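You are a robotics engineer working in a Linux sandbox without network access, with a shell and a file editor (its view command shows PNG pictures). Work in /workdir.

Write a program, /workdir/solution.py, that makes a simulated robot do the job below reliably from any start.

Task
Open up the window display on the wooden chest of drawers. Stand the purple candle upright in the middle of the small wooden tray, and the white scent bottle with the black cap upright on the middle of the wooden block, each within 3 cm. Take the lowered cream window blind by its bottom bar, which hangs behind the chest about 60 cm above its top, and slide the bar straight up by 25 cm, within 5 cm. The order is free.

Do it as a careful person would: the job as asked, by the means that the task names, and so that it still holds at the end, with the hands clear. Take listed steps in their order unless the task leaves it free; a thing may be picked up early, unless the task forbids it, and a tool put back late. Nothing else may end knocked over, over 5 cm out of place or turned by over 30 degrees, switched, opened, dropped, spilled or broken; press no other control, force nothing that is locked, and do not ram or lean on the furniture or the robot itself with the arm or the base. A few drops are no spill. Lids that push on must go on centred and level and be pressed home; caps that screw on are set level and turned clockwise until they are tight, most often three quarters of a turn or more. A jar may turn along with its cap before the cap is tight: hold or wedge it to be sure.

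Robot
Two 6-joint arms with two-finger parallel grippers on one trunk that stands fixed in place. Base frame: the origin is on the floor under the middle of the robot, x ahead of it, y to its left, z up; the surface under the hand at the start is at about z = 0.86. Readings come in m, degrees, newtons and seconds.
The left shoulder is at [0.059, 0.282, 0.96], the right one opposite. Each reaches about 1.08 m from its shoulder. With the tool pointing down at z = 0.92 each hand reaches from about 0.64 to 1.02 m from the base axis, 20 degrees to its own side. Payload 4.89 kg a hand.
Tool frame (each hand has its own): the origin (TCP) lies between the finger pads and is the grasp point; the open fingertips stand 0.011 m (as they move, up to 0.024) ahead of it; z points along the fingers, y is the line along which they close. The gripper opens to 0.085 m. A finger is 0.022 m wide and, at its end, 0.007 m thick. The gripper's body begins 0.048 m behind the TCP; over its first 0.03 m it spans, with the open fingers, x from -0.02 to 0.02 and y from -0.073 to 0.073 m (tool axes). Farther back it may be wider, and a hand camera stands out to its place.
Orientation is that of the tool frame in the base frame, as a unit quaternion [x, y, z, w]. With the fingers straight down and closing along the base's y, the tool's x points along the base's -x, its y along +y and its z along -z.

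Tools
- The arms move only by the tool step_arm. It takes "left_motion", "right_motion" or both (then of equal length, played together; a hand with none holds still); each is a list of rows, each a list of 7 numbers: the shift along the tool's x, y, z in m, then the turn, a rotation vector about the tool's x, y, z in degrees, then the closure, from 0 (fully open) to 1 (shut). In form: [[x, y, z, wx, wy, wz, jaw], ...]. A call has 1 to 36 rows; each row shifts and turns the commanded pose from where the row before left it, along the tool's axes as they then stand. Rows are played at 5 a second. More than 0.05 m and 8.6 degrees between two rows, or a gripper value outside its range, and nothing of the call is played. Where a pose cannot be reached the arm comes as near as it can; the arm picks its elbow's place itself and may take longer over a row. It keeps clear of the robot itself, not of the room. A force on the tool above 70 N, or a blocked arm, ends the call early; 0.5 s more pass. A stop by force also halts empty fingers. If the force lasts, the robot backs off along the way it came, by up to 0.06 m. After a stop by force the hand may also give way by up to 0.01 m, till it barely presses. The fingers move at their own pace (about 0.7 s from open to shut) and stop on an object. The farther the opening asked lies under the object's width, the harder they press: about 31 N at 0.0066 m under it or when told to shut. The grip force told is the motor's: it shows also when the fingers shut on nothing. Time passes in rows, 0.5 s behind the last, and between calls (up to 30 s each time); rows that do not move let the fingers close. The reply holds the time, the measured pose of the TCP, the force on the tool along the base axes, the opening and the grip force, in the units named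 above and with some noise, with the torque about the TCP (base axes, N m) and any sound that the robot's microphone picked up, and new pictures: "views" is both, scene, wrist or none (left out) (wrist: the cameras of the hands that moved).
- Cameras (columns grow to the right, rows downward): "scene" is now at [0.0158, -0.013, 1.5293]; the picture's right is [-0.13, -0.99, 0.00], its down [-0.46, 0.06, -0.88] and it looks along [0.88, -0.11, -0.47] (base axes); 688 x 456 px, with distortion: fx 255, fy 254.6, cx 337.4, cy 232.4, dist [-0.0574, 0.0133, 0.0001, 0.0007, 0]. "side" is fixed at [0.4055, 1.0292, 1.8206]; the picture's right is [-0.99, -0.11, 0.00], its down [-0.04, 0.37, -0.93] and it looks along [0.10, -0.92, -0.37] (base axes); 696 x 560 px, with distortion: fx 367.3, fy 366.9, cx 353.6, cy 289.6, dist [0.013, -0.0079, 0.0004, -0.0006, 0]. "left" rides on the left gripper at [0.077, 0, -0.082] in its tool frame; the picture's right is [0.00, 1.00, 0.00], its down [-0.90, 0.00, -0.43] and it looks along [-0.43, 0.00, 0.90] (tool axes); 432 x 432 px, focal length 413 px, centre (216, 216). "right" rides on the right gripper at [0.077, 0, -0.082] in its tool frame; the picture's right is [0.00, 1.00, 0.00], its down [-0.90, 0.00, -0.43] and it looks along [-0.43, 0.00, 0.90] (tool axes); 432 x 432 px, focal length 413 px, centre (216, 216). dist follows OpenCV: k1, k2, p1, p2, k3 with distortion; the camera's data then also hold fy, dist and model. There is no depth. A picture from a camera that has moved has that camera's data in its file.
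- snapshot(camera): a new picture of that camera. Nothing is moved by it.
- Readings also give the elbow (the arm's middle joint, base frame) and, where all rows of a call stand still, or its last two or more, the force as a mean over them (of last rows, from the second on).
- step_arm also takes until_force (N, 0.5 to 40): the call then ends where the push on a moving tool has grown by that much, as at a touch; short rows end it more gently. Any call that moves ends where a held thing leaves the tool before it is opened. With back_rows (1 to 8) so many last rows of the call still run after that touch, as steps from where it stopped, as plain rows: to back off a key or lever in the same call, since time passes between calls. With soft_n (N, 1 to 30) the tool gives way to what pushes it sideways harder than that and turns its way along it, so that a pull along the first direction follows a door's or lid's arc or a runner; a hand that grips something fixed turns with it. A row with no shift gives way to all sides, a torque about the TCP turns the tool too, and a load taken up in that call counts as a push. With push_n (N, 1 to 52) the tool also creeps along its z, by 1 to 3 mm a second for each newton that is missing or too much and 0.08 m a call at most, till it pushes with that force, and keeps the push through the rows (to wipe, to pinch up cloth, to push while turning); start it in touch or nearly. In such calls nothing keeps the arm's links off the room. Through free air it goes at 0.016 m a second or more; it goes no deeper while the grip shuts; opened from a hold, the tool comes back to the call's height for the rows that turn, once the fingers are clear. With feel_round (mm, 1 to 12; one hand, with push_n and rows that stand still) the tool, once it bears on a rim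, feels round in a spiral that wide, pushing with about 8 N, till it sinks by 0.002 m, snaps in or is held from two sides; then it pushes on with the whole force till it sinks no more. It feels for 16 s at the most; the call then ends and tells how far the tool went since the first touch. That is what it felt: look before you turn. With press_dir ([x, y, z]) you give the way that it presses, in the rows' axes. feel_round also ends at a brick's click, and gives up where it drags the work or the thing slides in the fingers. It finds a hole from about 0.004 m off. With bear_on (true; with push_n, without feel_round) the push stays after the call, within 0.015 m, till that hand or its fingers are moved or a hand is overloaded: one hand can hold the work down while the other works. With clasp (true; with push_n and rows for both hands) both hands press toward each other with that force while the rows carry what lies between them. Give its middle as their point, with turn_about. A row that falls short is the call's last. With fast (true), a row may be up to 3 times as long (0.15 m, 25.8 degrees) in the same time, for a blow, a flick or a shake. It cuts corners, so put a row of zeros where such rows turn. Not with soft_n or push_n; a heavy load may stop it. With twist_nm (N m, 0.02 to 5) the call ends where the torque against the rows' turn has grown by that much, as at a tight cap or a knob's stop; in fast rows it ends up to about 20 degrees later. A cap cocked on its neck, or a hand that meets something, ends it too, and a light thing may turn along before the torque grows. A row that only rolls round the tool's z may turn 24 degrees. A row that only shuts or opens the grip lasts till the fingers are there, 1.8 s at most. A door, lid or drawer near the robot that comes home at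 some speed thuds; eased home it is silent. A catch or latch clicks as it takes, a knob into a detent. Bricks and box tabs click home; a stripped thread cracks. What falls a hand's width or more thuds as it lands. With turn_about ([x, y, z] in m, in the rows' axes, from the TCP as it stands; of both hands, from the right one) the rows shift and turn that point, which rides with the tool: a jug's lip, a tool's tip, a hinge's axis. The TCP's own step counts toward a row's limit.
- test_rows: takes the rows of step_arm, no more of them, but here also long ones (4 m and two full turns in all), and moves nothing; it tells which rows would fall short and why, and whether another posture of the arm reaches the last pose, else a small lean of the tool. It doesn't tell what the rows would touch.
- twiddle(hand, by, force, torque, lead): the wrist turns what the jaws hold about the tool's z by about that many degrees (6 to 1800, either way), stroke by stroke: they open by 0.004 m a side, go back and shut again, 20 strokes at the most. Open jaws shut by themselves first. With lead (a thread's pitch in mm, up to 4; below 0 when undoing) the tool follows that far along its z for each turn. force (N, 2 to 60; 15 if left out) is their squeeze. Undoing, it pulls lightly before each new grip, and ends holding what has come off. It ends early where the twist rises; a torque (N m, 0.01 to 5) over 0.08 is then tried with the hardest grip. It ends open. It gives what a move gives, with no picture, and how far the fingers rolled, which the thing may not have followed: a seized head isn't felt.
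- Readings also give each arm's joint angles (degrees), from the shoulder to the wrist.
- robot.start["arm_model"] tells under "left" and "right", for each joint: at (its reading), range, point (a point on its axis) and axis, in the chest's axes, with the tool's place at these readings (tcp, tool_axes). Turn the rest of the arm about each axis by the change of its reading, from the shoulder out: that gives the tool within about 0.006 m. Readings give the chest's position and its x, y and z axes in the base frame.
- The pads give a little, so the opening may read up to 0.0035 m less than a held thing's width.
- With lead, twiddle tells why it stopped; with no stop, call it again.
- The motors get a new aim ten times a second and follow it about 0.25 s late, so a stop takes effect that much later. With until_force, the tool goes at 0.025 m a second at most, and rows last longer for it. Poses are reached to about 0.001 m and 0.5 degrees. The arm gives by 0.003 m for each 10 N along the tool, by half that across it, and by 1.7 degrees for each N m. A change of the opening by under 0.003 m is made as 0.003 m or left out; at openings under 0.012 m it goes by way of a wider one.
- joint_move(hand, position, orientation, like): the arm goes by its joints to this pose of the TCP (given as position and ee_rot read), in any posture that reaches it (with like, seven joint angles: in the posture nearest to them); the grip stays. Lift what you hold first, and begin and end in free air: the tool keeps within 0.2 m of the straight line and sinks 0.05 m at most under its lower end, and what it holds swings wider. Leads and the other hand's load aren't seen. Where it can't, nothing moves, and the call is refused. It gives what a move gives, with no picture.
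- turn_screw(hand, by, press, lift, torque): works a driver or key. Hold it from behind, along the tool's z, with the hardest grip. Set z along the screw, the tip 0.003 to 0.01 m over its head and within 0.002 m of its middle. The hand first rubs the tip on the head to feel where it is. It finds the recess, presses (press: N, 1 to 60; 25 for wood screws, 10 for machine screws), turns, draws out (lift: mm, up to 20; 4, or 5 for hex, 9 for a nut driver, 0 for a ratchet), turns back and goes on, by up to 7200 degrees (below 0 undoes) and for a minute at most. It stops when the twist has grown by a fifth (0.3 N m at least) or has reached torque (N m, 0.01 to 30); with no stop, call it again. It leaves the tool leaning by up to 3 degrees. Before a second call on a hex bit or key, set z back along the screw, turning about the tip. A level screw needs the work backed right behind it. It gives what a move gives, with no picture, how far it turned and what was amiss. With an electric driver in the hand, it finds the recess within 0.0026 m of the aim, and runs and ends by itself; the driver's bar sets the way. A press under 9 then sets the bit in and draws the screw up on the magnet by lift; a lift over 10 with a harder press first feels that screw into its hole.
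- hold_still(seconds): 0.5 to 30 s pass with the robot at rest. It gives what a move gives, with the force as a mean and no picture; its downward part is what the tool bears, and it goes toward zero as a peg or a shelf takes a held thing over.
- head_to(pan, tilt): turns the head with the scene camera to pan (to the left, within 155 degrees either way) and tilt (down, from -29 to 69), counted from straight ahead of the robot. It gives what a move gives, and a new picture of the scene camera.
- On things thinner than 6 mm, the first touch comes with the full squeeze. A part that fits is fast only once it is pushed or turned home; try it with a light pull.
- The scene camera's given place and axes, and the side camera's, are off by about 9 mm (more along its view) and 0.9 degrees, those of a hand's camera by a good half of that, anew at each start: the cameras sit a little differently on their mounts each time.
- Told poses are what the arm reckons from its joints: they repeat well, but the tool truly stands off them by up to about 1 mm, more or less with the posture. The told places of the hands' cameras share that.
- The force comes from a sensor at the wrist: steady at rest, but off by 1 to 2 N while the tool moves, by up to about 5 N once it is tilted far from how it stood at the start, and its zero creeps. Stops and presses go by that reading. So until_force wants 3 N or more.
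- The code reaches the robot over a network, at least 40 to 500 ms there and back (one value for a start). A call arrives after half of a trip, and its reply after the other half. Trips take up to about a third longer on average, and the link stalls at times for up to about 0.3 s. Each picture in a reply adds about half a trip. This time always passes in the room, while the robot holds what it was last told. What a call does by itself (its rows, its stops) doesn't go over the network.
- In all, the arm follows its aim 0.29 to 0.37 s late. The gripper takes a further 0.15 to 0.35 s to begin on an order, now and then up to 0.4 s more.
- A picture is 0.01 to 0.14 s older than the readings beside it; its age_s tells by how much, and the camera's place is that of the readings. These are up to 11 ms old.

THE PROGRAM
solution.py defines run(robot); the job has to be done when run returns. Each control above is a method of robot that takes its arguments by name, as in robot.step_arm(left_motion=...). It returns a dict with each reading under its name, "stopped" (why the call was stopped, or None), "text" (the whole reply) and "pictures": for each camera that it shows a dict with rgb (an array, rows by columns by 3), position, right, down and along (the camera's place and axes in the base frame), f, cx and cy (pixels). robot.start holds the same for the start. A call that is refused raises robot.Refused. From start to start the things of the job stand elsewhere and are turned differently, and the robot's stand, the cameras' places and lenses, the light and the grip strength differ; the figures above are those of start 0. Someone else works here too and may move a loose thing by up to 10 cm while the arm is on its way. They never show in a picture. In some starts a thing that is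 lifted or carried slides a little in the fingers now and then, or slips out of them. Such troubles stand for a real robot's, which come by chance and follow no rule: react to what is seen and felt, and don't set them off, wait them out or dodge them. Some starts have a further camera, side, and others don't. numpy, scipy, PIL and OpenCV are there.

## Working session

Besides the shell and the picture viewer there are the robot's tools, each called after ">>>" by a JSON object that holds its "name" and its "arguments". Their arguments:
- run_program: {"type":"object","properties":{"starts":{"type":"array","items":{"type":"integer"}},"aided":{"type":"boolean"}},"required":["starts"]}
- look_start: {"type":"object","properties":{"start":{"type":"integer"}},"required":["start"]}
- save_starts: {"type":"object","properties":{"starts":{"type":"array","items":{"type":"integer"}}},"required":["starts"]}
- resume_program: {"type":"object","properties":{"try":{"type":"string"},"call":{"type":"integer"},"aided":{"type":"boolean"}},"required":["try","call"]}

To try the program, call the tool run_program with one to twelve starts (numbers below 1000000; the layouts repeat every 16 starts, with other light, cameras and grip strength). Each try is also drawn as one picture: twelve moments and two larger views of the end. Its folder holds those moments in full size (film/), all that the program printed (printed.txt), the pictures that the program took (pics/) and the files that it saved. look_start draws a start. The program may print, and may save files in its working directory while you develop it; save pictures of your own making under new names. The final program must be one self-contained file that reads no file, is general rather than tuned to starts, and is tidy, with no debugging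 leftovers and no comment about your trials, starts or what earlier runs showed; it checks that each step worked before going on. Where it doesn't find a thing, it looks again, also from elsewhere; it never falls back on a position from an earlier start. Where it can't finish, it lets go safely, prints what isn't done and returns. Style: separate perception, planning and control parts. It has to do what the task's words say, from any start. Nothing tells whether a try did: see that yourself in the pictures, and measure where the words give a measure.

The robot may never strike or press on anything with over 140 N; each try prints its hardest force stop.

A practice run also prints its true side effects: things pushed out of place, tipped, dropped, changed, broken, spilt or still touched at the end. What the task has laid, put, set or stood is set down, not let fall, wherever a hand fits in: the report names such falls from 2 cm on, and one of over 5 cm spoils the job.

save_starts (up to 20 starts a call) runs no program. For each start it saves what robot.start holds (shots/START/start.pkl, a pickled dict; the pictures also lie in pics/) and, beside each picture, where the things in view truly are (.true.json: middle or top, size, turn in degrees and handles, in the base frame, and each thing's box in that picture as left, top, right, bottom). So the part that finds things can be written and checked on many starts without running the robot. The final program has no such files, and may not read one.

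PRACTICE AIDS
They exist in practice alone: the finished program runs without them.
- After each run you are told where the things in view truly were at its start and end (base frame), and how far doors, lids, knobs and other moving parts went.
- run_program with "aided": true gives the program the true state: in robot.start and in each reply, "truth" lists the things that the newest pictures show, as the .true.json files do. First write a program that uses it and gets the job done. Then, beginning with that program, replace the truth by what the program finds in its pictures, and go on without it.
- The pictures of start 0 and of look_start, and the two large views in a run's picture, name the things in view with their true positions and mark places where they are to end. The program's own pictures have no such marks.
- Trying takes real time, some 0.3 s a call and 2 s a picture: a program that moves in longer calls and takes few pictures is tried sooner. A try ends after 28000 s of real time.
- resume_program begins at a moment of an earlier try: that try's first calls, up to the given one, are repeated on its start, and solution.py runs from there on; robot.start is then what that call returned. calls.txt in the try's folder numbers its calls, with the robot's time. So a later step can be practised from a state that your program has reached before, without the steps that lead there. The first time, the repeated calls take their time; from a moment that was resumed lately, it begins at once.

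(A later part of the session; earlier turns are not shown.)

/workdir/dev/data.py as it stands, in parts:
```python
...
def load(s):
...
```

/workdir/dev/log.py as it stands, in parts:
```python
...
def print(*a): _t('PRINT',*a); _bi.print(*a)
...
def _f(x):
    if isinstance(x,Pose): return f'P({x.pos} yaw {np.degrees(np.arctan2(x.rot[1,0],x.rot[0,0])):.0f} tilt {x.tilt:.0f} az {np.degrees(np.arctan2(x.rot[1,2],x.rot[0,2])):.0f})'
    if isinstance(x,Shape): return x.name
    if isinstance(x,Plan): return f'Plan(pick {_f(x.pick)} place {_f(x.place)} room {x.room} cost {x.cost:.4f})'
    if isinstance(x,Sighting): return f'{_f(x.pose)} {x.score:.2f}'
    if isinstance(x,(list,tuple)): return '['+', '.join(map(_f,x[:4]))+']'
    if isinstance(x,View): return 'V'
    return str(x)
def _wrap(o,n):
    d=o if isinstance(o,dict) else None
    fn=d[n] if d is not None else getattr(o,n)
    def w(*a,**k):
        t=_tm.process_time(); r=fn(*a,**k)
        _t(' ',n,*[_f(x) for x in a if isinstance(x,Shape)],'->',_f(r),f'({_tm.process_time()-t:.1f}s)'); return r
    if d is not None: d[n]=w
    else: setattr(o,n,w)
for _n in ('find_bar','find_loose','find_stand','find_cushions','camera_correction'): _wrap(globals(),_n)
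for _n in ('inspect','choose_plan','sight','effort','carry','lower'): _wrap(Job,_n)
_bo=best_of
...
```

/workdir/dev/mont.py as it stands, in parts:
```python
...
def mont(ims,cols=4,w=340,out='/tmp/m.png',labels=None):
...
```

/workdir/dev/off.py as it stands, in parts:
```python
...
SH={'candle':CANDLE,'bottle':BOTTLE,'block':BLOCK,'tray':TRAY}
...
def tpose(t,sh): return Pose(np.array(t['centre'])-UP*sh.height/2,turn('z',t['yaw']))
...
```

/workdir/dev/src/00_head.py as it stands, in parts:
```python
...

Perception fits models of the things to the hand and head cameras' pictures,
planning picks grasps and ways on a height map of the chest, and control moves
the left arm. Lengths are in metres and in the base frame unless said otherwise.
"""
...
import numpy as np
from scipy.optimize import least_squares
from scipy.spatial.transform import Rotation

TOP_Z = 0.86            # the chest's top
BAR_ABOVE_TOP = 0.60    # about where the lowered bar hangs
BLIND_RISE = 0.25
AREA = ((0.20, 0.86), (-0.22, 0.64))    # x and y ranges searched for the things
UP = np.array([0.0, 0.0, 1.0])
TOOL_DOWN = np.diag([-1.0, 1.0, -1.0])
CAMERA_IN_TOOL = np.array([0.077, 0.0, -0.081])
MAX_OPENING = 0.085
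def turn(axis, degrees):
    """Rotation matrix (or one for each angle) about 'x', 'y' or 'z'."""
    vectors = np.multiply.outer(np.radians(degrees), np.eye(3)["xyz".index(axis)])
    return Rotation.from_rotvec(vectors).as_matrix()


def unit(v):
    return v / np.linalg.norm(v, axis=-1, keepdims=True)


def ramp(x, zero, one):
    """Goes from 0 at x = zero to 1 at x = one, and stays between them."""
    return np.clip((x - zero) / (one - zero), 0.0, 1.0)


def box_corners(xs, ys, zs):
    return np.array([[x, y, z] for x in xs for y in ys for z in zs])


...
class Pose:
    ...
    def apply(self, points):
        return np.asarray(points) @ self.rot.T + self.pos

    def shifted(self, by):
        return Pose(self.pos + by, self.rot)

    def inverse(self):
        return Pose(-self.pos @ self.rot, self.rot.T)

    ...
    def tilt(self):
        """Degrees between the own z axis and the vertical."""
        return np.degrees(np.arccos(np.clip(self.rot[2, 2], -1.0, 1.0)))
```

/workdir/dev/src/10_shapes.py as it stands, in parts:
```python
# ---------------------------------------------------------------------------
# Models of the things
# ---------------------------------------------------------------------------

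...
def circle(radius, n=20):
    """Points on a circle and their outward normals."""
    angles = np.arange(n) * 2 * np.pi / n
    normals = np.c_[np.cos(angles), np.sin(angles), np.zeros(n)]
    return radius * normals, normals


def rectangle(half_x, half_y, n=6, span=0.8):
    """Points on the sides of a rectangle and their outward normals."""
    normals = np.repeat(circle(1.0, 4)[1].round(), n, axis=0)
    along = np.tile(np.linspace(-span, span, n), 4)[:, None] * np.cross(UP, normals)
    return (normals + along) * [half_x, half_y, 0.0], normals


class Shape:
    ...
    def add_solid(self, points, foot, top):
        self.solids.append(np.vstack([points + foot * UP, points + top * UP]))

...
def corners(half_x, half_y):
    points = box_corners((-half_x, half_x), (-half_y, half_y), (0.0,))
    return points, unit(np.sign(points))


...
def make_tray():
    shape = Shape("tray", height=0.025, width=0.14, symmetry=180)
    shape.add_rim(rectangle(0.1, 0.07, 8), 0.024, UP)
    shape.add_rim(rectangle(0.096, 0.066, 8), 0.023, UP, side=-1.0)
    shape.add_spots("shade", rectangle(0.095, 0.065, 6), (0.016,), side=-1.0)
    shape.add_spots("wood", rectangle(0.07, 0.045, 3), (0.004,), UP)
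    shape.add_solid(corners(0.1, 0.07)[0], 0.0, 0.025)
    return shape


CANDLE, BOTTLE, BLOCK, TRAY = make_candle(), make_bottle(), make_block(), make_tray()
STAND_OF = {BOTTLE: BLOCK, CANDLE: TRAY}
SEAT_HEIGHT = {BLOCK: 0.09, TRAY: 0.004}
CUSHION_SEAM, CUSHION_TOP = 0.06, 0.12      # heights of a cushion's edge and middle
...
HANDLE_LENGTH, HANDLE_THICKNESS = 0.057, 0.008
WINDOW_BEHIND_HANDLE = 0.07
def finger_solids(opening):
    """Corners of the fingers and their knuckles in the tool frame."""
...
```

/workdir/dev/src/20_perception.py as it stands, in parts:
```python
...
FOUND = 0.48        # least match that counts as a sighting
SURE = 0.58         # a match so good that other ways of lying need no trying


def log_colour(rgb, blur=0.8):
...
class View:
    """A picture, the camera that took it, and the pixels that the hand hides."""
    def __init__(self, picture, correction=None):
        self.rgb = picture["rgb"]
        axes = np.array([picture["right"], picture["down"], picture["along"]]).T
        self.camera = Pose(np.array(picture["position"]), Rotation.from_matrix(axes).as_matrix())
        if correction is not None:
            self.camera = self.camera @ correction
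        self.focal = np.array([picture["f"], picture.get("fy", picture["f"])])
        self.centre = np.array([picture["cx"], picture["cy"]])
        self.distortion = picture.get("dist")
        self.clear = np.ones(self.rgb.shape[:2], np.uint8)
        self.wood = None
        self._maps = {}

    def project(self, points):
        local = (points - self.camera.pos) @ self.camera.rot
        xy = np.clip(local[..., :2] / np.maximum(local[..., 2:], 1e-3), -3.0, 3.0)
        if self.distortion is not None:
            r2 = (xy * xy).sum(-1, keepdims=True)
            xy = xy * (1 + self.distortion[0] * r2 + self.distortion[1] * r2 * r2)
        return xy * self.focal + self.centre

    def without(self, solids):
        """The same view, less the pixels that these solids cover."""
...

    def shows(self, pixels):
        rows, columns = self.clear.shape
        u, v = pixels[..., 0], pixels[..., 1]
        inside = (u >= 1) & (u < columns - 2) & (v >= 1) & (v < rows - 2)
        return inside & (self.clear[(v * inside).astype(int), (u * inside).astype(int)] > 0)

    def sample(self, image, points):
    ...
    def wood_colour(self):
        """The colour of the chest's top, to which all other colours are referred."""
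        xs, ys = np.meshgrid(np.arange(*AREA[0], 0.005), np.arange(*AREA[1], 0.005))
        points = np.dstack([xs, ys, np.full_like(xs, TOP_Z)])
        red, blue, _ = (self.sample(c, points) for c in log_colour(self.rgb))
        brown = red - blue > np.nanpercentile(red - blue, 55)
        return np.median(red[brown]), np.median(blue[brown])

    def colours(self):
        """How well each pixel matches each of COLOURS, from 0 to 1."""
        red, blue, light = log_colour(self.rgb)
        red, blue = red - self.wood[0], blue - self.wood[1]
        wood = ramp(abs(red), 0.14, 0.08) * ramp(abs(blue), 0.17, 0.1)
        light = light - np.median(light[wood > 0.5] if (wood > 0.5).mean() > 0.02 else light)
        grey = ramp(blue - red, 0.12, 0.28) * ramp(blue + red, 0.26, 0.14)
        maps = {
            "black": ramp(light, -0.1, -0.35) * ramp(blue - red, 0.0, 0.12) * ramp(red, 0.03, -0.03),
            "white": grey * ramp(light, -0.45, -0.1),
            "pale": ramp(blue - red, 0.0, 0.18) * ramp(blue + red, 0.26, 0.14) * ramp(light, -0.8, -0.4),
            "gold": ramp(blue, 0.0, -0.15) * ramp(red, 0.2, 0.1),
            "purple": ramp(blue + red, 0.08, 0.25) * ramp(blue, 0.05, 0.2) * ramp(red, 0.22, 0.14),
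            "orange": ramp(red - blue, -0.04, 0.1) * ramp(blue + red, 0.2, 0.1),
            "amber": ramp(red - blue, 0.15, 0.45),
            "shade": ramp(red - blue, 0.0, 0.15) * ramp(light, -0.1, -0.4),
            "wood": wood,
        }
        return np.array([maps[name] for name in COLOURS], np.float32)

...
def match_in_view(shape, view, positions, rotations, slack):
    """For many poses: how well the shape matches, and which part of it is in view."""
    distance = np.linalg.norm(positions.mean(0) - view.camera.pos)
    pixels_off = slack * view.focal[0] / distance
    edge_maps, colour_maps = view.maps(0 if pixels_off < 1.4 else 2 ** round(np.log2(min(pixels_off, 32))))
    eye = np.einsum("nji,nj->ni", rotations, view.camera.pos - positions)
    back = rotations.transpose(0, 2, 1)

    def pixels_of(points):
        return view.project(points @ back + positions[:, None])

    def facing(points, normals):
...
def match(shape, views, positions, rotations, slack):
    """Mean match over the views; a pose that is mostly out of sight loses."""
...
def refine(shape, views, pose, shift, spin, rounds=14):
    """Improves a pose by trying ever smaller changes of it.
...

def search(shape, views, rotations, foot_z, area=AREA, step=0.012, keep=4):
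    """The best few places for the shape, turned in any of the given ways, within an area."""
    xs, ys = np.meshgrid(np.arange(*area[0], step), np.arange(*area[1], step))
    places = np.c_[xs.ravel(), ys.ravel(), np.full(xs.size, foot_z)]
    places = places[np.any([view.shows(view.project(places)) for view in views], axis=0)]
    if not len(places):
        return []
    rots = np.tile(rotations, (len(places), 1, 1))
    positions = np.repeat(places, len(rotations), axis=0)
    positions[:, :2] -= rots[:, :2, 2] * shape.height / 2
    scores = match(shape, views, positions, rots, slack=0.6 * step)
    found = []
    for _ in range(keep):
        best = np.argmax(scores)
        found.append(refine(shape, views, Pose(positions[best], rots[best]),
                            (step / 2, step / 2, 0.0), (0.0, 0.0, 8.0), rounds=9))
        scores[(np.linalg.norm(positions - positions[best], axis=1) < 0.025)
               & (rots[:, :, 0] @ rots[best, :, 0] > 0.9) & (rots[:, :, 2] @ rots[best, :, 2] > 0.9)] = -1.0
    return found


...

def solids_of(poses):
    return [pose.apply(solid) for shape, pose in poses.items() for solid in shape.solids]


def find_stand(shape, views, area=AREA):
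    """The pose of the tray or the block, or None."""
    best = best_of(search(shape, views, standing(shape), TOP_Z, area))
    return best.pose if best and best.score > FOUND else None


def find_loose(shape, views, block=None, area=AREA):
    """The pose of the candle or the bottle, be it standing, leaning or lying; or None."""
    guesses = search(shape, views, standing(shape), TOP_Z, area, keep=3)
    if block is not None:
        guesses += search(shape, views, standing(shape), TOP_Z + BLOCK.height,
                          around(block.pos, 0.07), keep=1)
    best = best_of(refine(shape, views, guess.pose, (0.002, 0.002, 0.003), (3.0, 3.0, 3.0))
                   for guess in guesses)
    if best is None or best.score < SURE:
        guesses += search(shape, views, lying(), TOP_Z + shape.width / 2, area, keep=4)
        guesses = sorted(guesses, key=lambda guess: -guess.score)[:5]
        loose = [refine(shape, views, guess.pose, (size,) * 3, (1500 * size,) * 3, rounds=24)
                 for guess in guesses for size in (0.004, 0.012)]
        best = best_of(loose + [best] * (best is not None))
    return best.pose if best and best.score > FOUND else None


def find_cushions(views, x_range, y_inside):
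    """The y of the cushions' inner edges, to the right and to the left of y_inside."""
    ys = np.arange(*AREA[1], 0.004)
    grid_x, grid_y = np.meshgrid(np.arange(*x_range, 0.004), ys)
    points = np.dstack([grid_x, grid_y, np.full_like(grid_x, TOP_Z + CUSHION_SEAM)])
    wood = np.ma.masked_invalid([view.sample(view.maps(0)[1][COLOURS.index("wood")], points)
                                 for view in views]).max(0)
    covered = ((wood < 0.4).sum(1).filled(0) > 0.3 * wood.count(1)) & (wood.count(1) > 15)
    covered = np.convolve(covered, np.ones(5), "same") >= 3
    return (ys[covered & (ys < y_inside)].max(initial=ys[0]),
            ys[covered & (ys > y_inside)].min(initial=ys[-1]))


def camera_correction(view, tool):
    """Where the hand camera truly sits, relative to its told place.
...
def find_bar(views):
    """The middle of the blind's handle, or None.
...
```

```bash
cd /workdir && cp -r dev/src dev/src_v1 && python3 - <<'E'
import re
def sub(f,a,b,n=1):
    s=open(f).read(); assert s.count(a)>=1,(f,a); open(f,'w').write(s.replace(a,b) if n==0 else s.replace(a,b,n))
h='dev/src/00_head.py'
sub(h,"""Perception fits models of the things to the hand and head cameras' pictures,
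planning picks grasps and ways on a height map of the chest, and control moves
the left arm. Lengths are in metres and in the base frame unless said otherwise.""",
"""Perception fits models of the things to the hand camera's pictures, planning
picks grips and ways on a height map of the chest, and control moves the left
arm. Lengths are in metres and in the base frame unless said otherwise.""")
sub(h,"from scipy.optimize import least_squares\n","from scipy.optimize import least_squares\nfrom scipy.sparse import coo_matrix\nfrom scipy.sparse.csgraph import dijkstra\nfrom scipy.spatial import cKDTree\n")
sub(h,"TOP_Z = 0.86            # the chest's top\n","TOP_Z = 0.86            # the chest's top\nCHEST_DEPTH = 0.43      # from the top's front edge to the window\n")
sub(h,"""        return np.degrees(np.arccos(np.clip(self.rot[2, 2], -1.0, 1.0)))
""","""        return np.degrees(np.arccos(np.clip(self.rot[2, 2], -1.0, 1.0)))

    @property
    def yaw(self):
        return np.degrees(np.arctan2(self.rot[1, 0], self.rot[0, 0]))
""")
s='dev/src/10_shapes.py'
sub(s,"# Models of the things\n","# Models of the things and of the chest\n")
sub(s,"""    shape.add_solid(corners(0.1, 0.07)[0], 0.0, 0.025)
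""","""    shape.add_solid(corners(0.1, 0.07)[0], 0.0, 0.004)
    for side in (-1, 1):
        shape.add_solid(corners(0.002, 0.07)[0] + [side * 0.098, 0.0, 0.0], 0.0, 0.025)
        shape.add_solid(corners(0.1, 0.002)[0] + [0.0, side * 0.068, 0.0], 0.0, 0.025)
""")
open(s,'a').write('''
def solids_of(poses):
    return [pose.apply(solid) for shape, pose in poses.items() for solid in shape.solids]


class Terrain:
    """A height map of the chest's top with the things, the cushions and the window."""

    CELL = 0.004
    ORIGIN = np.array([-0.2, -0.5])

    def __init__(self, poses, x_range, between_cushions):
        self.x_range, self.y_range = x_range, between_cushions
        self.xs, self.ys = np.meshgrid(self.ORIGIN[0] + self.CELL * np.arange(320),
                                       self.ORIGIN[1] + self.CELL * np.arange(380))
        inside = np.maximum(self.y_range[0] - self.ys, self.ys - self.y_range[1])
        heights = np.where(inside > 0, np.minimum(CUSHION_SEAM + 0.8 * inside, CUSHION_TOP), 0.0)
        heights[self.xs > x_range[1]] = 2.0
        for solid in solids_of(poses):
            footprint = np.zeros(heights.shape, np.uint8)
            cv2.fillConvexPoly(footprint, cv2.convexHull(self.cells(solid)), 1)
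            heights = np.maximum(heights, footprint * (solid[:, 2].max() - TOP_Z))
        self._grown = {0.0: heights.astype(np.float32)}

    def cells(self, points):
        cells = np.round((points[..., :2] - self.ORIGIN) / self.CELL)
        return np.clip(cells, 0, np.array(self.xs.shape[::-1]) - 1).astype(np.int32)

    def z_at(self, points, radius=0.0):
        """The z of the highest surface within a radius around each point."""
        if radius not in self._grown:
            size = 2 * round(radius / self.CELL) + 1
            disc = cv2.getStructuringElement(cv2.MORPH_ELLIPSE, (size, size))
            self._grown[radius] = cv2.dilate(self._grown[0.0], disc)
        cells = self.cells(points)
        return TOP_Z + self._grown[radius][cells[..., 1], cells[..., 0]]

    def free_spot(self, near):
        """A point on the bare top with much room around it, not far from `near`."""
        bare = (self._grown[0.0] == 0) & (self.xs > self.x_range[0])
        room = self.CELL * cv2.distanceTransform(bare.astype(np.uint8), cv2.DIST_L2, 5)
        best = np.argmax(np.minimum(room, 0.12) - 0.1 * np.hypot(self.xs - near[0], self.ys - near[1]))
        return np.array([self.xs.flat[best], self.ys.flat[best], TOP_Z])


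''')
p='dev/src/20_perception.py'
sub(p,"SURE = 0.58         # a match so good that other ways of lying need no trying\n","SURE = 0.58         # a match so good that other ways of lying need no trying\nUPRIGHT = 7.0       # degrees of tilt up to which a thing is taken to stand\n")
sub(p,"""        self.focal = np.array([picture["f"], picture.get("fy", picture["f"])])
""","""        self.focal = picture["f"]
""")
sub(p,"""        self.distortion = picture.get("dist")\n""","")
sub(p,"""        if self.distortion is not None:
            r2 = (xy * xy).sum(-1, keepdims=True)
            xy = xy * (1 + self.distortion[0] * r2 + self.distortion[1] * r2 * r2)
""","")
sub(p,"view.focal[0]","view.focal")
sub(p,"""    def shows(self, pixels):
        rows, columns = self.clear.shape
        u, v = pixels[..., 0], pixels[..., 1]
        inside = (u >= 1) & (u < columns - 2) & (v >= 1) & (v < rows - 2)
        return inside & (self.clear[(v * inside).astype(int), (u * inside).astype(int)] > 0)
""","""    def frames(self, pixels):
        rows, columns = self.clear.shape
        u, v = pixels[..., 0], pixels[..., 1]
        return (u >= 1) & (u < columns - 2) & (v >= 1) & (v < rows - 2)

    def shows(self, pixels):
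        inside = self.frames(pixels)
        u, v = (pixels[..., 0] * inside).astype(int), (pixels[..., 1] * inside).astype(int)
        return inside & (self.clear[v, u] > 0)
""")
sub(p,"""ramp(blue + red, 0.08, 0.25) * ramp(blue, 0.05, 0.2) * ramp(red, 0.22, 0.14),""","""ramp(blue + red, 0.08, 0.25) * ramp(blue - red - 0.5 * light, 0.25, 0.38),""")
t=open(p).read()
a=t.index("def search("); b=t.index("def find_cushions(")
t=t[:a]+'''def search(shape, views, rotations, area, middle_z, keep=4, step=0.012):
    """The best few poses for the shape within an area, turned in any of the given ways.

    middle_z gives, for places on the chest, the z of the shape's middle there.
    """
    xs, ys = np.meshgrid(np.arange(*area[0], step), np.arange(*area[1], step))
    middles = np.c_[xs.ravel(), ys.ravel(), np.zeros(xs.size)]
    middles[:, 2] = middle_z(middles)
    middles = middles[np.any([view.frames(view.project(middles)) for view in views], axis=0)]
    if not len(middles):
        return []
    rots = np.tile(rotations, (len(middles), 1, 1))
    positions = np.repeat(middles, len(rotations), axis=0) - rots[:, :, 2] * shape.height / 2
    scores = match(shape, views, positions, rots, slack=0.6 * step)
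    found = []
    for _ in range(keep):
        best = np.argmax(scores)
        found.append(refine(shape, views, Pose(positions[best], rots[best]),
                            (step / 2, step / 2, 0.0), (0.0, 0.0, 8.0), rounds=10))
        alike = (rots[:, :, 0] @ rots[best, :, 0] > 0.9) & (rots[:, :, 2] @ rots[best, :, 2] > 0.9)
        scores[alike & (np.linalg.norm(positions - positions[best], axis=1) < 0.025)] = -1.0
    return found


def search_standing(shape, views, area, ground=None):
    def middle_z(places):
        return (ground.z_at(places) if ground else TOP_Z) + shape.height / 2

    return search(shape, views, turn("z", np.arange(0.0, shape.symmetry or 1, 12.0)), area, middle_z)


def search_lying(shape, views, area, ground):
    rotations = turn("z", np.arange(0.0, 360.0, 20.0)) @ turn("y", 90.0)
    return search(shape, views, rotations, area, lambda places: ground.z_at(places) + shape.width / 2)


def best_of(sightings):
    return max(sightings, key=lambda sighting: sighting.score, default=None)


def pose_if_found(sighting):
    return sighting.pose if sighting and sighting.score > FOUND else None


def around(point, reach):
    return (point[0] - reach, point[0] + reach), (point[1] - reach, point[1] + reach)


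def find_stand(shape, views, area):
    """The pose of the tray or the block, or None."""
    return pose_if_found(best_of(search_standing(shape, views, area)))


def find_loose(shape, views, area, ground):
    """The pose of the candle or the bottle, be it standing, leaning or lying; or None."""
    guesses = search_standing(shape, views, area, ground)
    best = best_of(refine(shape, views, guess.pose, (0.002, 0.002, 0.003), (3.0, 3.0, 3.0))
                   for guess in guesses)
    if best is None or best.score < SURE or best.pose.tilt > UPRIGHT:
        guesses = guesses[:2] + search_lying(shape, views, area, ground)
        loose = [refine(shape, views, guess.pose, (size,) * 3, (1500 * size,) * 3, rounds=24)
                 for guess in guesses for size in (0.004, 0.012)]
        best = best_of(loose + [best] * (best is not None))
    pose = pose_if_found(best)
    if pose is None or pose.tilt > UPRIGHT:
        return pose
    x, y, _ = shape.middle(pose)
    floor = ground.z_at(pose.pos)
    foot = np.array([x, y, floor if abs(floor - pose.pos[2]) < 0.015 else pose.pos[2]])
    return refine(shape, views, Pose(foot, turn("z", pose.yaw)), (0.002, 0.002, 0.0), (0.0, 0.0, 2.0)).pose


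def find_again(shape, views, last):
    """The pose of a thing that may have been shifted and turned, but not tilted; or None.

    Of a thing that is partly hidden, only a clearly better match counts as a move.
    """
    middle = shape.middle(last)
    yaws = np.arange(0.0, shape.symmetry or 1, 12.0) if last.tilt < UPRIGHT else (-15.0, 0.0, 15.0)
    here = refine(shape, views, last, (0.003, 0.003, 0.0), (0.0, 0.0, 3.0))
    elsewhere = best_of(search(shape, views, turn("z", yaws) @ last.rot, around(middle, 0.12),
                               lambda places: middle[2]))
    return pose_if_found(elsewhere if elsewhere and elsewhere.score > here.score + 0.05 else here)


'''+t[b:]
open(p,'w').write(t)
E
cat > dev/src/30_planning.py <<'E'
# ---------------------------------------------------------------------------
# Planning
# ---------------------------------------------------------------------------

# Grips from above: the TCP's height over the thing's foot, the width there, and the
# degrees between the turns that fit. A later one serves where the first has no room.
TOP_GRIPS = {CANDLE: [(0.058, 0.076, 10)], BOTTLE: [(0.087, 0.055, 90), (0.119, 0.027, 15)]}
# Grips across a lying thing: the TCP's height along it, its way back from the axis, and
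# the degrees between the hand and the thing's axis.
SLANTED_GRIPS = {CANDLE: (0.06, 0.0, (25, 35, 45, 55, 65, 90)), BOTTLE: (0.056, 0.008, (45, 55, 65, 75, 90))}
STANDOFF = 0.09         # the last, straight part of the way to a grip
CARRY_HEIGHT = 0.022    # of a carried thing over what it passes
MARGINS = (0.024, 0.018, 0.012, 0.008, 0.004)
TRAVEL_Z = TOP_Z + BLOCK.height + BOTTLE.height + 0.04      # clear of everything on the chest


class ArmBody:
    """Points on the surface of the left hand and wrist, for any pose of the tool."""

    def __init__(self, start):
        model = start["arm_model"]["left"]
        points, axes = np.array(model["point"]), np.array(model["axis"])
        self.base = points[0, :2] + start["chest position"][:2]
        self.hand_length = (points[5] - model["tcp"]) @ axes[6]
        self.wrist_length = (points[6] - points[5]) @ axes[5]
        self.wrist_offset = (points[0] - points[5]) @ axes[1]
        cube = np.delete(box_corners(*[(-1, 0, 1)] * 3), 13, axis=0)
        self.ball = 0.06 * unit(cube)
        camera = CAMERA_IN_TOOL + 0.022 * cube
        palm = box_corners((-0.02, 0.02), np.linspace(-0.073, 0.073, 7), (-0.048,))
        barrel = [circle(0.045, 10)[0] - z * UP for z in (0.078, 0.12, 0.16)]
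        self.hand = np.vstack([camera, palm, *barrel])

    def points(self, tool, opening):
        wrist = tool.apply(-self.hand_length * UP)
        reach = wrist[:2] - self.base
        pan = np.arctan2(reach[1], reach[0]) + np.arcsin(min(self.wrist_offset / np.hypot(*reach), 1.0))
        across = np.array([-np.sin(pan), np.cos(pan), 0.0])
        bend = wrist - self.wrist_length * unit(np.cross(tool.rot[:, 2], across))
        joints = np.array([wrist, bend, bend + 0.5 * self.wrist_offset * across,
                           bend + self.wrist_offset * across])
        return np.vstack([tool.apply(np.vstack([self.hand, *finger_solids(opening)])),
                          (joints[:, None] + self.ball).reshape(-1, 3)])


@dataclass
class Grip:
    tool: Pose          # in the thing's own frame
    width: float
    penalty: float

    @property
    def opening(self):
        return min(self.width + 0.024, MAX_OPENING)


@dataclass
class Plan:
    grip: Grip
    pick: Pose          # the tool where it takes the thing
    place: Pose         # the tool where it lets go
    cost: float


def backed_off(tool, by):
    return tool.shifted(-by * tool.rot[:, 2])


def wrist_turn(rot):
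    """The tool's turn away from pointing down, as a rotation vector in degrees."""
    return Rotation.from_matrix(TOOL_DOWN.T @ rot).as_rotvec(degrees=True)


def degrees_between(rot_a, rot_b):
    return np.linalg.norm(wrist_turn(rot_a) - wrist_turn(rot_b))


def blend(rot_a, rot_b, shares):
    """Orientations between two others, by a way that never winds the wrist up."""
    a, b = wrist_turn(rot_a), wrist_turn(rot_b)
    return TOOL_DOWN @ Rotation.from_rotvec(a + np.multiply.outer(shares, b - a), degrees=True).as_matrix()


def rise_needed(points, terrain, beside, above, above_top):
    """By how much the points must rise to keep these margins; negative if they have room."""
    z = terrain.z_at(points, beside)
    return (z + np.where(z > TOP_Z + 0.005, above, above_top) - points[..., 2]).max(-1)


def cost_at(tool, grip, terrain, body):
    """How cramped and awkward the straight way to a grip is; infinite where the hand doesn't fit."""
    awkward = np.linalg.norm(wrist_turn(tool.rot))
    if awkward > 165 or tool.tilt < 100:
        return np.inf
    points = np.vstack([body.points(backed_off(tool, by), grip.opening)
                        for by in np.linspace(0.0, STANDOFF, 4)])
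    for margin in MARGINS:
        if rise_needed(points, terrain, margin, margin, 0.003) <= 0:
            return 1e-5 / margin ** 1.5 + 3e-5 * awkward + 2e-6 * (180 - tool.tilt) ** 2
    return np.inf


def upper_side(shape, pose):
    """The turn about a lying thing's axis that takes its x axis to the side that faces up."""
    degrees = np.degrees(np.arctan2(pose.rot[2, 1], pose.rot[2, 0]))
    return turn("z", shape.symmetry * round(degrees / shape.symmetry) if shape.symmetry else degrees)


def grips_for(shape, pose):
    grips = []
    if pose.tilt < 50:
        for rank, (height, width, step) in enumerate(TOP_GRIPS[shape]):
            grips += [Grip(Pose(height * UP, rot @ TOOL_DOWN), width, 0.012 * rank)
                      for rot in turn("z", np.arange(0, 360, step))]
    if pose.tilt > 25:
        height, back, slants = SLANTED_GRIPS[shape]
        for slant in slants:
            for rot in upper_side(shape, pose) @ turn("y", slant) @ turn("z", (0, 180)):
                grips.append(Grip(backed_off(Pose(height * UP, rot @ TOOL_DOWN), back), shape.width, 0.0))
    return grips


def standing_on(seat):
    return [Pose(seat, rot) for rot in turn("z", np.arange(0, 360, 10))]


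def lying_on(spot, shape, pose):
    """The ways to lay a lying thing on a spot, with the same side up."""
    rots = turn("z", np.arange(0, 360, 30)) @ turn("y", -90.0) @ upper_side(shape, pose).T
    return [Pose(spot + UP * shape.width / 2 - rot[:, 2] * shape.height / 2, rot) for rot in rots]


def plan_moves(shape, pose, goals, terrain, body):
    """Ways to take the thing and set it down in one of the goal poses, the best first."""
    picks = [(grip.penalty + cost_at(pose @ grip.tool, grip, terrain, body), grip)
             for grip in grips_for(shape, pose)]
    plans = []
    for pick_cost, grip in sorted(picks, key=lambda pick: pick[0])[:8]:
        pick = pose @ grip.tool
        for place in [goal @ grip.tool for goal in goals if pick_cost < np.inf]:
            cost = cost_at(place, grip, terrain, body) + 1.5e-5 * degrees_between(pick.rot, place.rot)
            plans.append(Plan(grip, pick, place, pick_cost + cost))
    return sorted((plan for plan in plans if plan.cost < np.inf), key=lambda plan: plan.cost)


def plan_laying(shape, pose, seat, terrain, body):
    """Ways to lay a hemmed-in lying thing where it can then be taken and stood on the seat."""
    goals = [goal for goal in lying_on(terrain.free_spot(shape.middle(pose)), shape, pose)
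             if goal.rot[0, 2] < 0.1 and plan_moves(shape, goal, standing_on(seat), terrain, body)]
    return plan_moves(shape, pose, goals, terrain, body)


def cheapest_path(costs, first, last):
    """The cells of a grid that lead from one to another at the least cost, and that cost."""
    cells = np.argwhere(np.ones(costs.shape))
    links = cKDTree(cells).query_pairs(1.5, output_type="ndarray")
    weights = np.linalg.norm(cells[links[:, 0]] - cells[links[:, 1]], axis=1) * costs.ravel()[links].mean(1)
    first, last = (np.ravel_multi_index(cell, costs.shape) for cell in (first, last))
    totals, toward_last = dijkstra(coo_matrix((weights, links.T), shape=(costs.size, costs.size)),
                                   directed=False, indices=last, return_predecessors=True)
    path = [first]
    while path[-1] != last:
        path.append(toward_last[path[-1]])
    return cells[path], totals[first]


def plan_carry(shape, grip, start, end, terrain, body, cell=0.0125):
    """Tool poses from over `start` to over `end`, and the way's cost.

    The thing goes round what stands between if it can, and no higher than it must.
    """
    outline = [rectangle(shape.width * size, shape.width * size, 3, 0.45)[0] for size in (0.2, 0.45)]
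    held = grip.tool.inverse().apply(np.vstack(shape.solids + outline))

    def heights(tool, shifts=np.zeros((1, 1, 3))):
        """How high the tool must be, and the thing's foot then is, at shifts from a pose at z = 0."""
        thing, arm = tool.apply(held), body.points(tool, grip.width)
        z = np.maximum(rise_needed(thing + shifts, terrain, 0.018, CARRY_HEIGHT, CARRY_HEIGHT),
                       rise_needed(arm + shifts, terrain, 0.012, 0.012, 0.003))
        return z, z + thing[:, 2].min() - TOP_Z

    xs = np.arange(terrain.x_range[0] + 0.06, terrain.x_range[1], cell)
    ys = np.arange(*terrain.y_range, cell)
    shares = np.linspace(0.0, 1.0, int(degrees_between(start.rot, end.rot) / 12) + 2)
    middle = (start.pos + end.pos) * [0.5, 0.5, 0.0]
    shifts = (box_corners(xs, ys, (0.0,)) - middle)[:, None]
    feet = np.array([heights(Pose(middle, rot), shifts)[1] for rot in blend(start.rot, end.rot, shares)])
    ends = [(k, np.argmin(abs(xs - tool.pos[0])), np.argmin(abs(ys - tool.pos[1])))
            for k, tool in ((0, start), (len(shares) - 1, end))]
    cells, cost = cheapest_path(cell * (1 + (feet.reshape(-1, len(xs), len(ys)) / 0.04) ** 2), *ends)

    path = np.c_[shares[cells[:, 0]], xs[cells[:, 1]], ys[cells[:, 2]]]
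    path = np.vstack([[0.0, *start.pos[:2]], path, [1.0, *end.pos[:2]]])
    for _ in range(3):
        path[1:-1] = (path[:-2] + 2 * path[1:-1] + path[2:]) / 4
    tools = [Pose(np.array([x, y, 0.0]), blend(start.rot, end.rot, share)) for share, x, y in path]
    zs = np.minimum([heights(tool)[0][0] for tool in tools], TRAVEL_Z + shape.height)
    zs[0], zs[-1] = max(zs[0], start.pos[2]), max(zs[-1], end.pos[2] + CARRY_HEIGHT)
    steps = np.arange(len(zs))
    zs = (zs - 0.03 * np.maximum(abs(steps[:, None] - steps) - 0.7, 0.0)).max(1)
    return [tool.shifted(z * UP) for tool, z in zip(tools, zs)], cost


def at_travel_height(tool, body):
    """The same pose, raised until hand and wrist pass over everything on the chest."""
    return tool.shifted(UP * max(TRAVEL_Z - body.points(tool, MAX_OPENING)[:, 2].min(), 0.0))


def looking_at(point, yaw):
    """The tool pose, pointing down and turned by yaw, whose camera sees the point at a slant."""
    rot = turn("z", yaw) @ TOOL_DOWN
    return Pose(point + rot @ ([0.19, 0.0, -0.32] - CAMERA_IN_TOOL), rot)


E
cat > dev/src/40_control.py <<'E'
# ---------------------------------------------------------------------------
# Control
# ---------------------------------------------------------------------------

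FREE_STEP, CARRY_STEP, FINE_STEP = 0.04, 0.02, 0.004    # per row


class Hand:
    """Moves the left hand along straight lines and keeps its latest readings."""

    def __init__(self, robot):
        self.robot = robot
        self.reply = robot.start
        self.closure = 0.0

    @property
    def tool(self):
        return Pose(np.array(self.reply["left_position"]),
                    Rotation.from_quat(self.reply["left_ee_rot"]).as_matrix())

    @property
    def opening(self):
        return self.reply["left_width"]

    @property
    def loaded(self):
        """Whether the fingers press on something between them."""
        return self.closure == 1.0 and self.opening > 0.003 and self.reply["left_finger_force"] > 5.0

    def holds(self, width):
        return self.loaded and abs(self.opening - width) < 0.005

    def rows(self, poses, step, degrees=8.0):
        rows, here = [], self.tool
        for there in poses:
            way = there.pos - here.pos
            n = int(max(np.linalg.norm(way) / step, degrees_between(here.rot, there.rot) / degrees)) + 1
            for rot in blend(here.rot, there.rot, np.arange(1, n + 1) / n):
                spin = Rotation.from_matrix(here.rot.T @ rot).as_rotvec(degrees=True)
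                rows.append([*map(float, way @ here.rot / n), *map(float, spin), self.closure])
                here = Pose(here.pos + way / n, rot)
        return rows

    def play(self, rows, **options):
        for i in range(0, len(rows), 36):
            self.reply = self.robot.step_arm(left_motion=rows[i:i + 36], **options)
            if self.reply["stopped"]:
                return False
        return True

    def move(self, *poses, step=FREE_STEP, **options):
        """Goes through the poses; tells whether it came to the last without a stop."""
        return (self.play(self.rows(poses, step), **options)
                and np.linalg.norm(self.tool.pos - poses[-1].pos) < 0.015)

    def touch_down(self, depth):
        """Sinks slowly until the held thing is borne; tells whether that came within the depth."""
        rows = self.rows([self.tool.shifted(-depth * UP)], FINE_STEP)
        return not self.play(rows, until_force=4.0)

    def reaches(self, *poses):
        reply = self.robot.test_rows(left_motion=self.rows(poses, step=1.0, degrees=45.0))
        return "fall short" not in reply["text"]

    def stay(self, **options):
        return self.play([[0.0] * 6 + [self.closure]], **options)

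    def open(self, opening=MAX_OPENING):
        closure = float(max(1.0 - opening / MAX_OPENING, 0.0))
        if closure != self.closure:
            self.closure = closure
            self.stay()

    def shut(self):
        self.closure = 1.0
        self.stay()


class Eye:
    """Takes pictures with the hand's camera and turns them into views."""

    def __init__(self, hand):
        self.hand = hand
        self.correction = None
        self.wood = None

    def look(self):
        self.hand.stay(views="wrist")
        tool = self.hand.tool
        view = View(dict(self.hand.reply["pictures"]["left"], position=tool.apply(CAMERA_IN_TOOL)),
                    self.correction)
        view.wood = self.wood
        return view.without([tool.apply(solid) for solid in finger_solids(self.hand.opening)])

    def calibrate(self):
        """To be called with the open hand in front of the blind."""
        if self.correction is None:
            self.correction = camera_correction(self.look(), self.hand.tool)

    def learn_wood(self, views):
        """To be called with views of the whole top."""
        if self.wood is None:
            self.wood = np.mean([view.wood_colour() for view in views], axis=0)
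        for view in views:
            view.wood = self.wood


E
cat > dev/src/50_job.py <<'E'
# ---------------------------------------------------------------------------
# The job
# ---------------------------------------------------------------------------

TOOL_AT_BLIND = turn("y", -75.0) @ TOOL_DOWN                        # the camera looks nearly level
TOOL_ON_HANDLE = turn("x", 90.0) @ turn("y", -90.0) @ TOOL_DOWN     # the fingers close upright
HANDLE_OPENING = 0.045
CENTRED = 0.018         # a thing seen this near its stand's middle is left there
ATTEMPTS = 8


class Setback(Exception):
    """A step didn't work."""


class Blind:
    """Finds the blind's handle and slides the bar up by it."""

    def __init__(self, hand, eye):
        self.hand, self.eye = hand, eye
        self.watch_x = hand.tool.pos[0] - 0.04
        self.handle = None      # as last seen
        self.raised = False

    def look_for_handle(self, y, z):
        """Looks at the bar from two heights, and from other places if need be."""
        for dy, dz in ((0.0, 0.0), (-0.15, -0.06), (0.15, 0.06), (-0.3, 0.0), (0.0, -0.15)):
            views = []
            for height in (0.05, -0.1):
                self.hand.move(Pose(np.array([self.watch_x, y + dy, z + dz + height]), TOOL_AT_BLIND))
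                self.eye.calibrate()
                views.append(self.eye.look())
            handle = find_bar(views)
            if handle is not None:
                self.handle = handle
                return
        raise Setback("the blind's bar isn't to be seen")

    def slide_to(self, goal_z):
        hand = self.hand
        grip = backed_off(Pose(self.handle, TOOL_ON_HANDLE), 0.006)
        hand.move(backed_off(grip, 0.1))
        hand.open(HANDLE_OPENING)
        hand.move(backed_off(grip, 0.04))
        if hand.move(grip, until_force=8.0):
            hand.shut()
            if hand.holds(HANDLE_THICKNESS):
                hand.move(hand.tool.shifted(UP * (goal_z - self.handle[2])), step=0.012)
            hand.open(HANDLE_OPENING)
        hand.move(backed_off(hand.tool, 0.1))
        hand.open()

    def lift(self):
        self.look_for_handle(self.hand.tool.pos[1], TOP_Z + BAR_ABOVE_TOP)
        goal_z = self.handle[2] + BLIND_RISE
        for _ in range(ATTEMPTS):
            self.slide_to(goal_z)
            self.look_for_handle(self.handle[1], self.hand.tool.pos[2])
            if abs(self.handle[2] - goal_z) < 0.025:
                self.raised = True
                return
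        raise Setback("the blind's bar doesn't come to its height")


class Display:
    """What is known of the things on the chest, and the looks that tell it."""

    def __init__(self, hand, eye, body, handle):
        self.hand, self.eye, self.body = hand, eye, body
        window_x = None if handle is None else handle[0] + WINDOW_BEHIND_HANDLE
        self.x_range = AREA[0] if window_x is None else (window_x - CHEST_DEPTH, window_x)
        self.cushions = None
        self.poses = {}         # the things as last seen

    def terrain(self, *without):
        others = {shape: pose for shape, pose in self.poses.items() if shape not in without}
        return Terrain(others, self.x_range, self.cushions or AREA[1])

    def seat(self, shape):
        stand = STAND_OF[shape]
        return self.poses[stand].pos + SEAT_HEIGHT[stand] * UP

    def miss(self, shape):
        """How far the thing stands off its stand's middle; infinite unless it is upright on it."""
        if shape not in self.poses or STAND_OF[shape] not in self.poses:
            return np.inf
        offset = self.poses[shape].pos - self.seat(shape)
        return np.hypot(*offset[:2]) if self.poses[shape].tilt < UPRIGHT and abs(offset[2]) < 0.015 else np.inf

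    def travel(self, tool):
        """Takes the empty hand to a pose, over everything on the chest."""
        self.hand.move(at_travel_height(self.hand.tool, self.body), at_travel_height(tool, self.body))

    def view_from(self, tool):
        self.travel(tool.shifted(np.array([max(self.x_range[0] - 0.03 - tool.pos[0], 0.0), 0.0, 0.0])))
        return self.eye.look()

    def hiding(self, views, *shapes):
        solids = solids_of({shape: self.poses[shape] for shape in shapes if shape in self.poses})
        return [view.without(solids) for view in views]

    def note(self, shape, pose):
        self.poses.pop(shape, None)
        if pose is not None:
            self.poses[shape] = pose

    def find_things(self, views):
        area = self.x_range, AREA[1]
        self.poses = {}
        self.note(BLOCK, find_stand(BLOCK, views, area))
        for shape in (CANDLE, BOTTLE):
            self.note(shape, find_loose(shape, self.hiding(views, CANDLE), area, self.terrain(CANDLE)))
        self.note(BLOCK, find_stand(BLOCK, self.hiding(views, CANDLE, BOTTLE), area))
        self.note(TRAY, find_stand(TRAY, self.hiding(views, CANDLE, BOTTLE, BLOCK), area))

    def survey(self):
        """Finds the things from high up; adds views from elsewhere while one is missing."""
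        x, z = self.x_range[0] + 0.02, TOP_Z + 0.49
        views = []
        for places in (((x, 0.32), (x, 0.08)), ((x + 0.15, 0.08), (x + 0.15, 0.32)),
                       ((x, 0.52), (x - 0.05, 0.2), (x, -0.1))):
            views += [self.view_from(Pose(np.array([*place, z]), TOOL_DOWN)) for place in places]
            self.eye.learn_wood(views)
            self.find_things(views)
            if len(self.poses) == 4:
                break
        if self.poses and self.cushions is None:
            middle = np.mean([pose.pos[1] for pose in self.poses.values()])
            self.cushions = find_cushions(self.hiding(views, *self.poses),
                                          (self.x_range[0] + 0.05, self.x_range[1] - 0.1), middle)
        for shape in STAND_OF:
            if shape in self.poses and self.poses[shape].tilt > UPRIGHT:
                self.study(shape)

    def study(self, shape):
        """Looks from three sides at how a fallen thing lies."""
        middle = shape.middle(self.poses[shape])
        views = [self.view_from(looking_at(middle, yaw)) for yaw in (-65.0, 0.0, 65.0)]
        pose = find_loose(shape, views, around(middle, 0.05), self.terrain(CANDLE, BOTTLE))
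        if pose is not None:
            self.poses[shape] = pose

    def follow(self, shape, view):
        """Finds the thing anew in a close view; returns how far it had moved."""
        last = self.poses[shape]
        pose = find_again(shape, self.hiding([view], *set(STAND_OF) - {shape}), last)
        if pose is None:
            raise Setback(f"the {shape.name} isn't where it was")
        self.poses[shape] = pose
        return np.linalg.norm(shape.middle(pose) - shape.middle(last))


class Arranger:
    """Stands the candle and the bottle on their stands."""

    def __init__(self, display):
        self.display = display
        self.hand, self.eye, self.body = display.hand, display.eye, display.body

    def plans(self, shape, terrain):
        goals = standing_on(self.display.seat(shape))
        return plan_moves(shape, self.display.poses[shape], goals, terrain, self.body)

    def reachable(self, plans):
        for plan in plans[:6] + plans[6::5]:
            standoff = backed_off(plan.pick, STANDOFF)
            if self.hand.reaches(at_travel_height(standoff, self.body), standoff, plan.pick,
                                 plan.pick.shifted(0.1 * UP), plan.place.shifted(0.03 * UP), plan.place):
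                return plan
        return None

    def choose_plan(self, shape):
        pose, terrain = self.display.poses[shape], self.display.terrain(shape)
        plan = self.reachable(self.plans(shape, terrain))
        if plan is None and pose.tilt > 25:
            plan = self.reachable(plan_laying(shape, pose, self.display.seat(shape), terrain, self.body))
        if plan is None:
            raise Setback(f"the hand has no room at the {shape.name}")
        return plan

    def hindrance(self, shape):
        """By how much the other loose thing makes it harder to move this one now."""
        costs = []
        for terrain in (self.display.terrain(shape), self.display.terrain(*STAND_OF)):
            plans = self.plans(shape, terrain)
            if not plans:
                return np.inf
            plan = plans[0]
            costs.append(50 * plan.cost + plan_carry(shape, plan.grip, plan.pick, plan.place, terrain, self.body)[1])
        return costs[0] - costs[1] + 0.05 * (shape is BOTTLE)

    def approach(self, shape):
        """Brings the open hand right before the thing, following it if it is moved."""
        display, hand = self.display, self.hand
        moved = np.inf
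        for _ in range(ATTEMPTS):
            plan = self.choose_plan(shape)
            standoff = backed_off(plan.pick, STANDOFF)
            if moved > 0.015 or degrees_between(standoff.rot, hand.tool.rot) > 20:
                display.travel(standoff)
                hand.open(plan.grip.opening)
                if display.poses[shape].tilt < UPRIGHT and display.follow(shape, self.eye.look()) > 0.015:
                    continue
            if not hand.move(standoff, step=CARRY_STEP):
                raise Setback(f"the hand was stopped on its way to the {shape.name}")
            moved = display.follow(shape, self.eye.look())
            if moved < 0.004:
                return plan
        raise Setback(f"the {shape.name} doesn't stay put")

    def take(self, shape):
        """Grips the thing; returns the plan by which it is held."""
        hand = self.hand
        plan = self.approach(shape)
        pose = self.display.poses[shape]
        picks = [pose @ grip.tool for grip in grips_for(shape, pose) if grip.width == plan.grip.width]
        pick = min(picks, key=lambda pick: degrees_between(pick.rot, plan.pick.rot))
        hand.open(plan.grip.opening)
        hand.move(backed_off(pick, STANDOFF - 0.01), step=CARRY_STEP)
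        if not hand.move(pick, until_force=6.0):
            raise Setback(f"the fingers met something beside the {shape.name}")
        hand.shut()
        if not hand.holds(plan.grip.width):
            raise Setback(f"the fingers didn't close on the {shape.name}")
        return plan

    def check_hold(self, shape, grip):
        if not self.hand.holds(grip.width):
            raise Setback(f"the {shape.name} slipped out")

    def carry(self, shape, grip, place):
        """Carries the held thing to just over the place."""
        way, _ = plan_carry(shape, grip, self.hand.tool, place, self.display.terrain(shape), self.body)
        arrived = self.hand.move(*way, place.shifted(CARRY_HEIGHT * UP), step=CARRY_STEP)
        self.check_hold(shape, grip)
        if not arrived:
            raise Setback(f"the hand was stopped while it carried the {shape.name}")

    def stand_shift(self, shape, grip):
        """Looks past the held thing for how far its stand has been moved."""
        stand, poses = STAND_OF[shape], self.display.poses
        view = self.eye.look()
        self.check_hold(shape, grip)
        view = view.without(solids_of({shape: self.hand.tool @ grip.tool.inverse()}))
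        pose = find_again(stand, [view], poses[stand])
        if pose is None or np.linalg.norm(pose.pos - poses[stand].pos) < 0.022:
            return np.zeros(3)
        shift, poses[stand] = pose.pos - poses[stand].pos, pose
        return shift

    def lower(self, shape, grip, place):
        """Lowers the held thing; tells whether it is borne at about the height that was planned."""
        hand = self.hand
        borne = hand.touch_down(hand.tool.pos[2] - place.pos[2] + 0.012)
        self.check_hold(shape, grip)
        if borne and hand.tool.pos[2] > place.pos[2] + 0.004:
            # Higher than planned: the thing slid in the fingers, or the stop was a jolt.
            borne = hand.touch_down(hand.tool.pos[2] - place.pos[2] + 0.012)
            self.check_hold(shape, grip)
        return borne

    def let_go(self):
        self.hand.open(self.hand.opening + 0.024)
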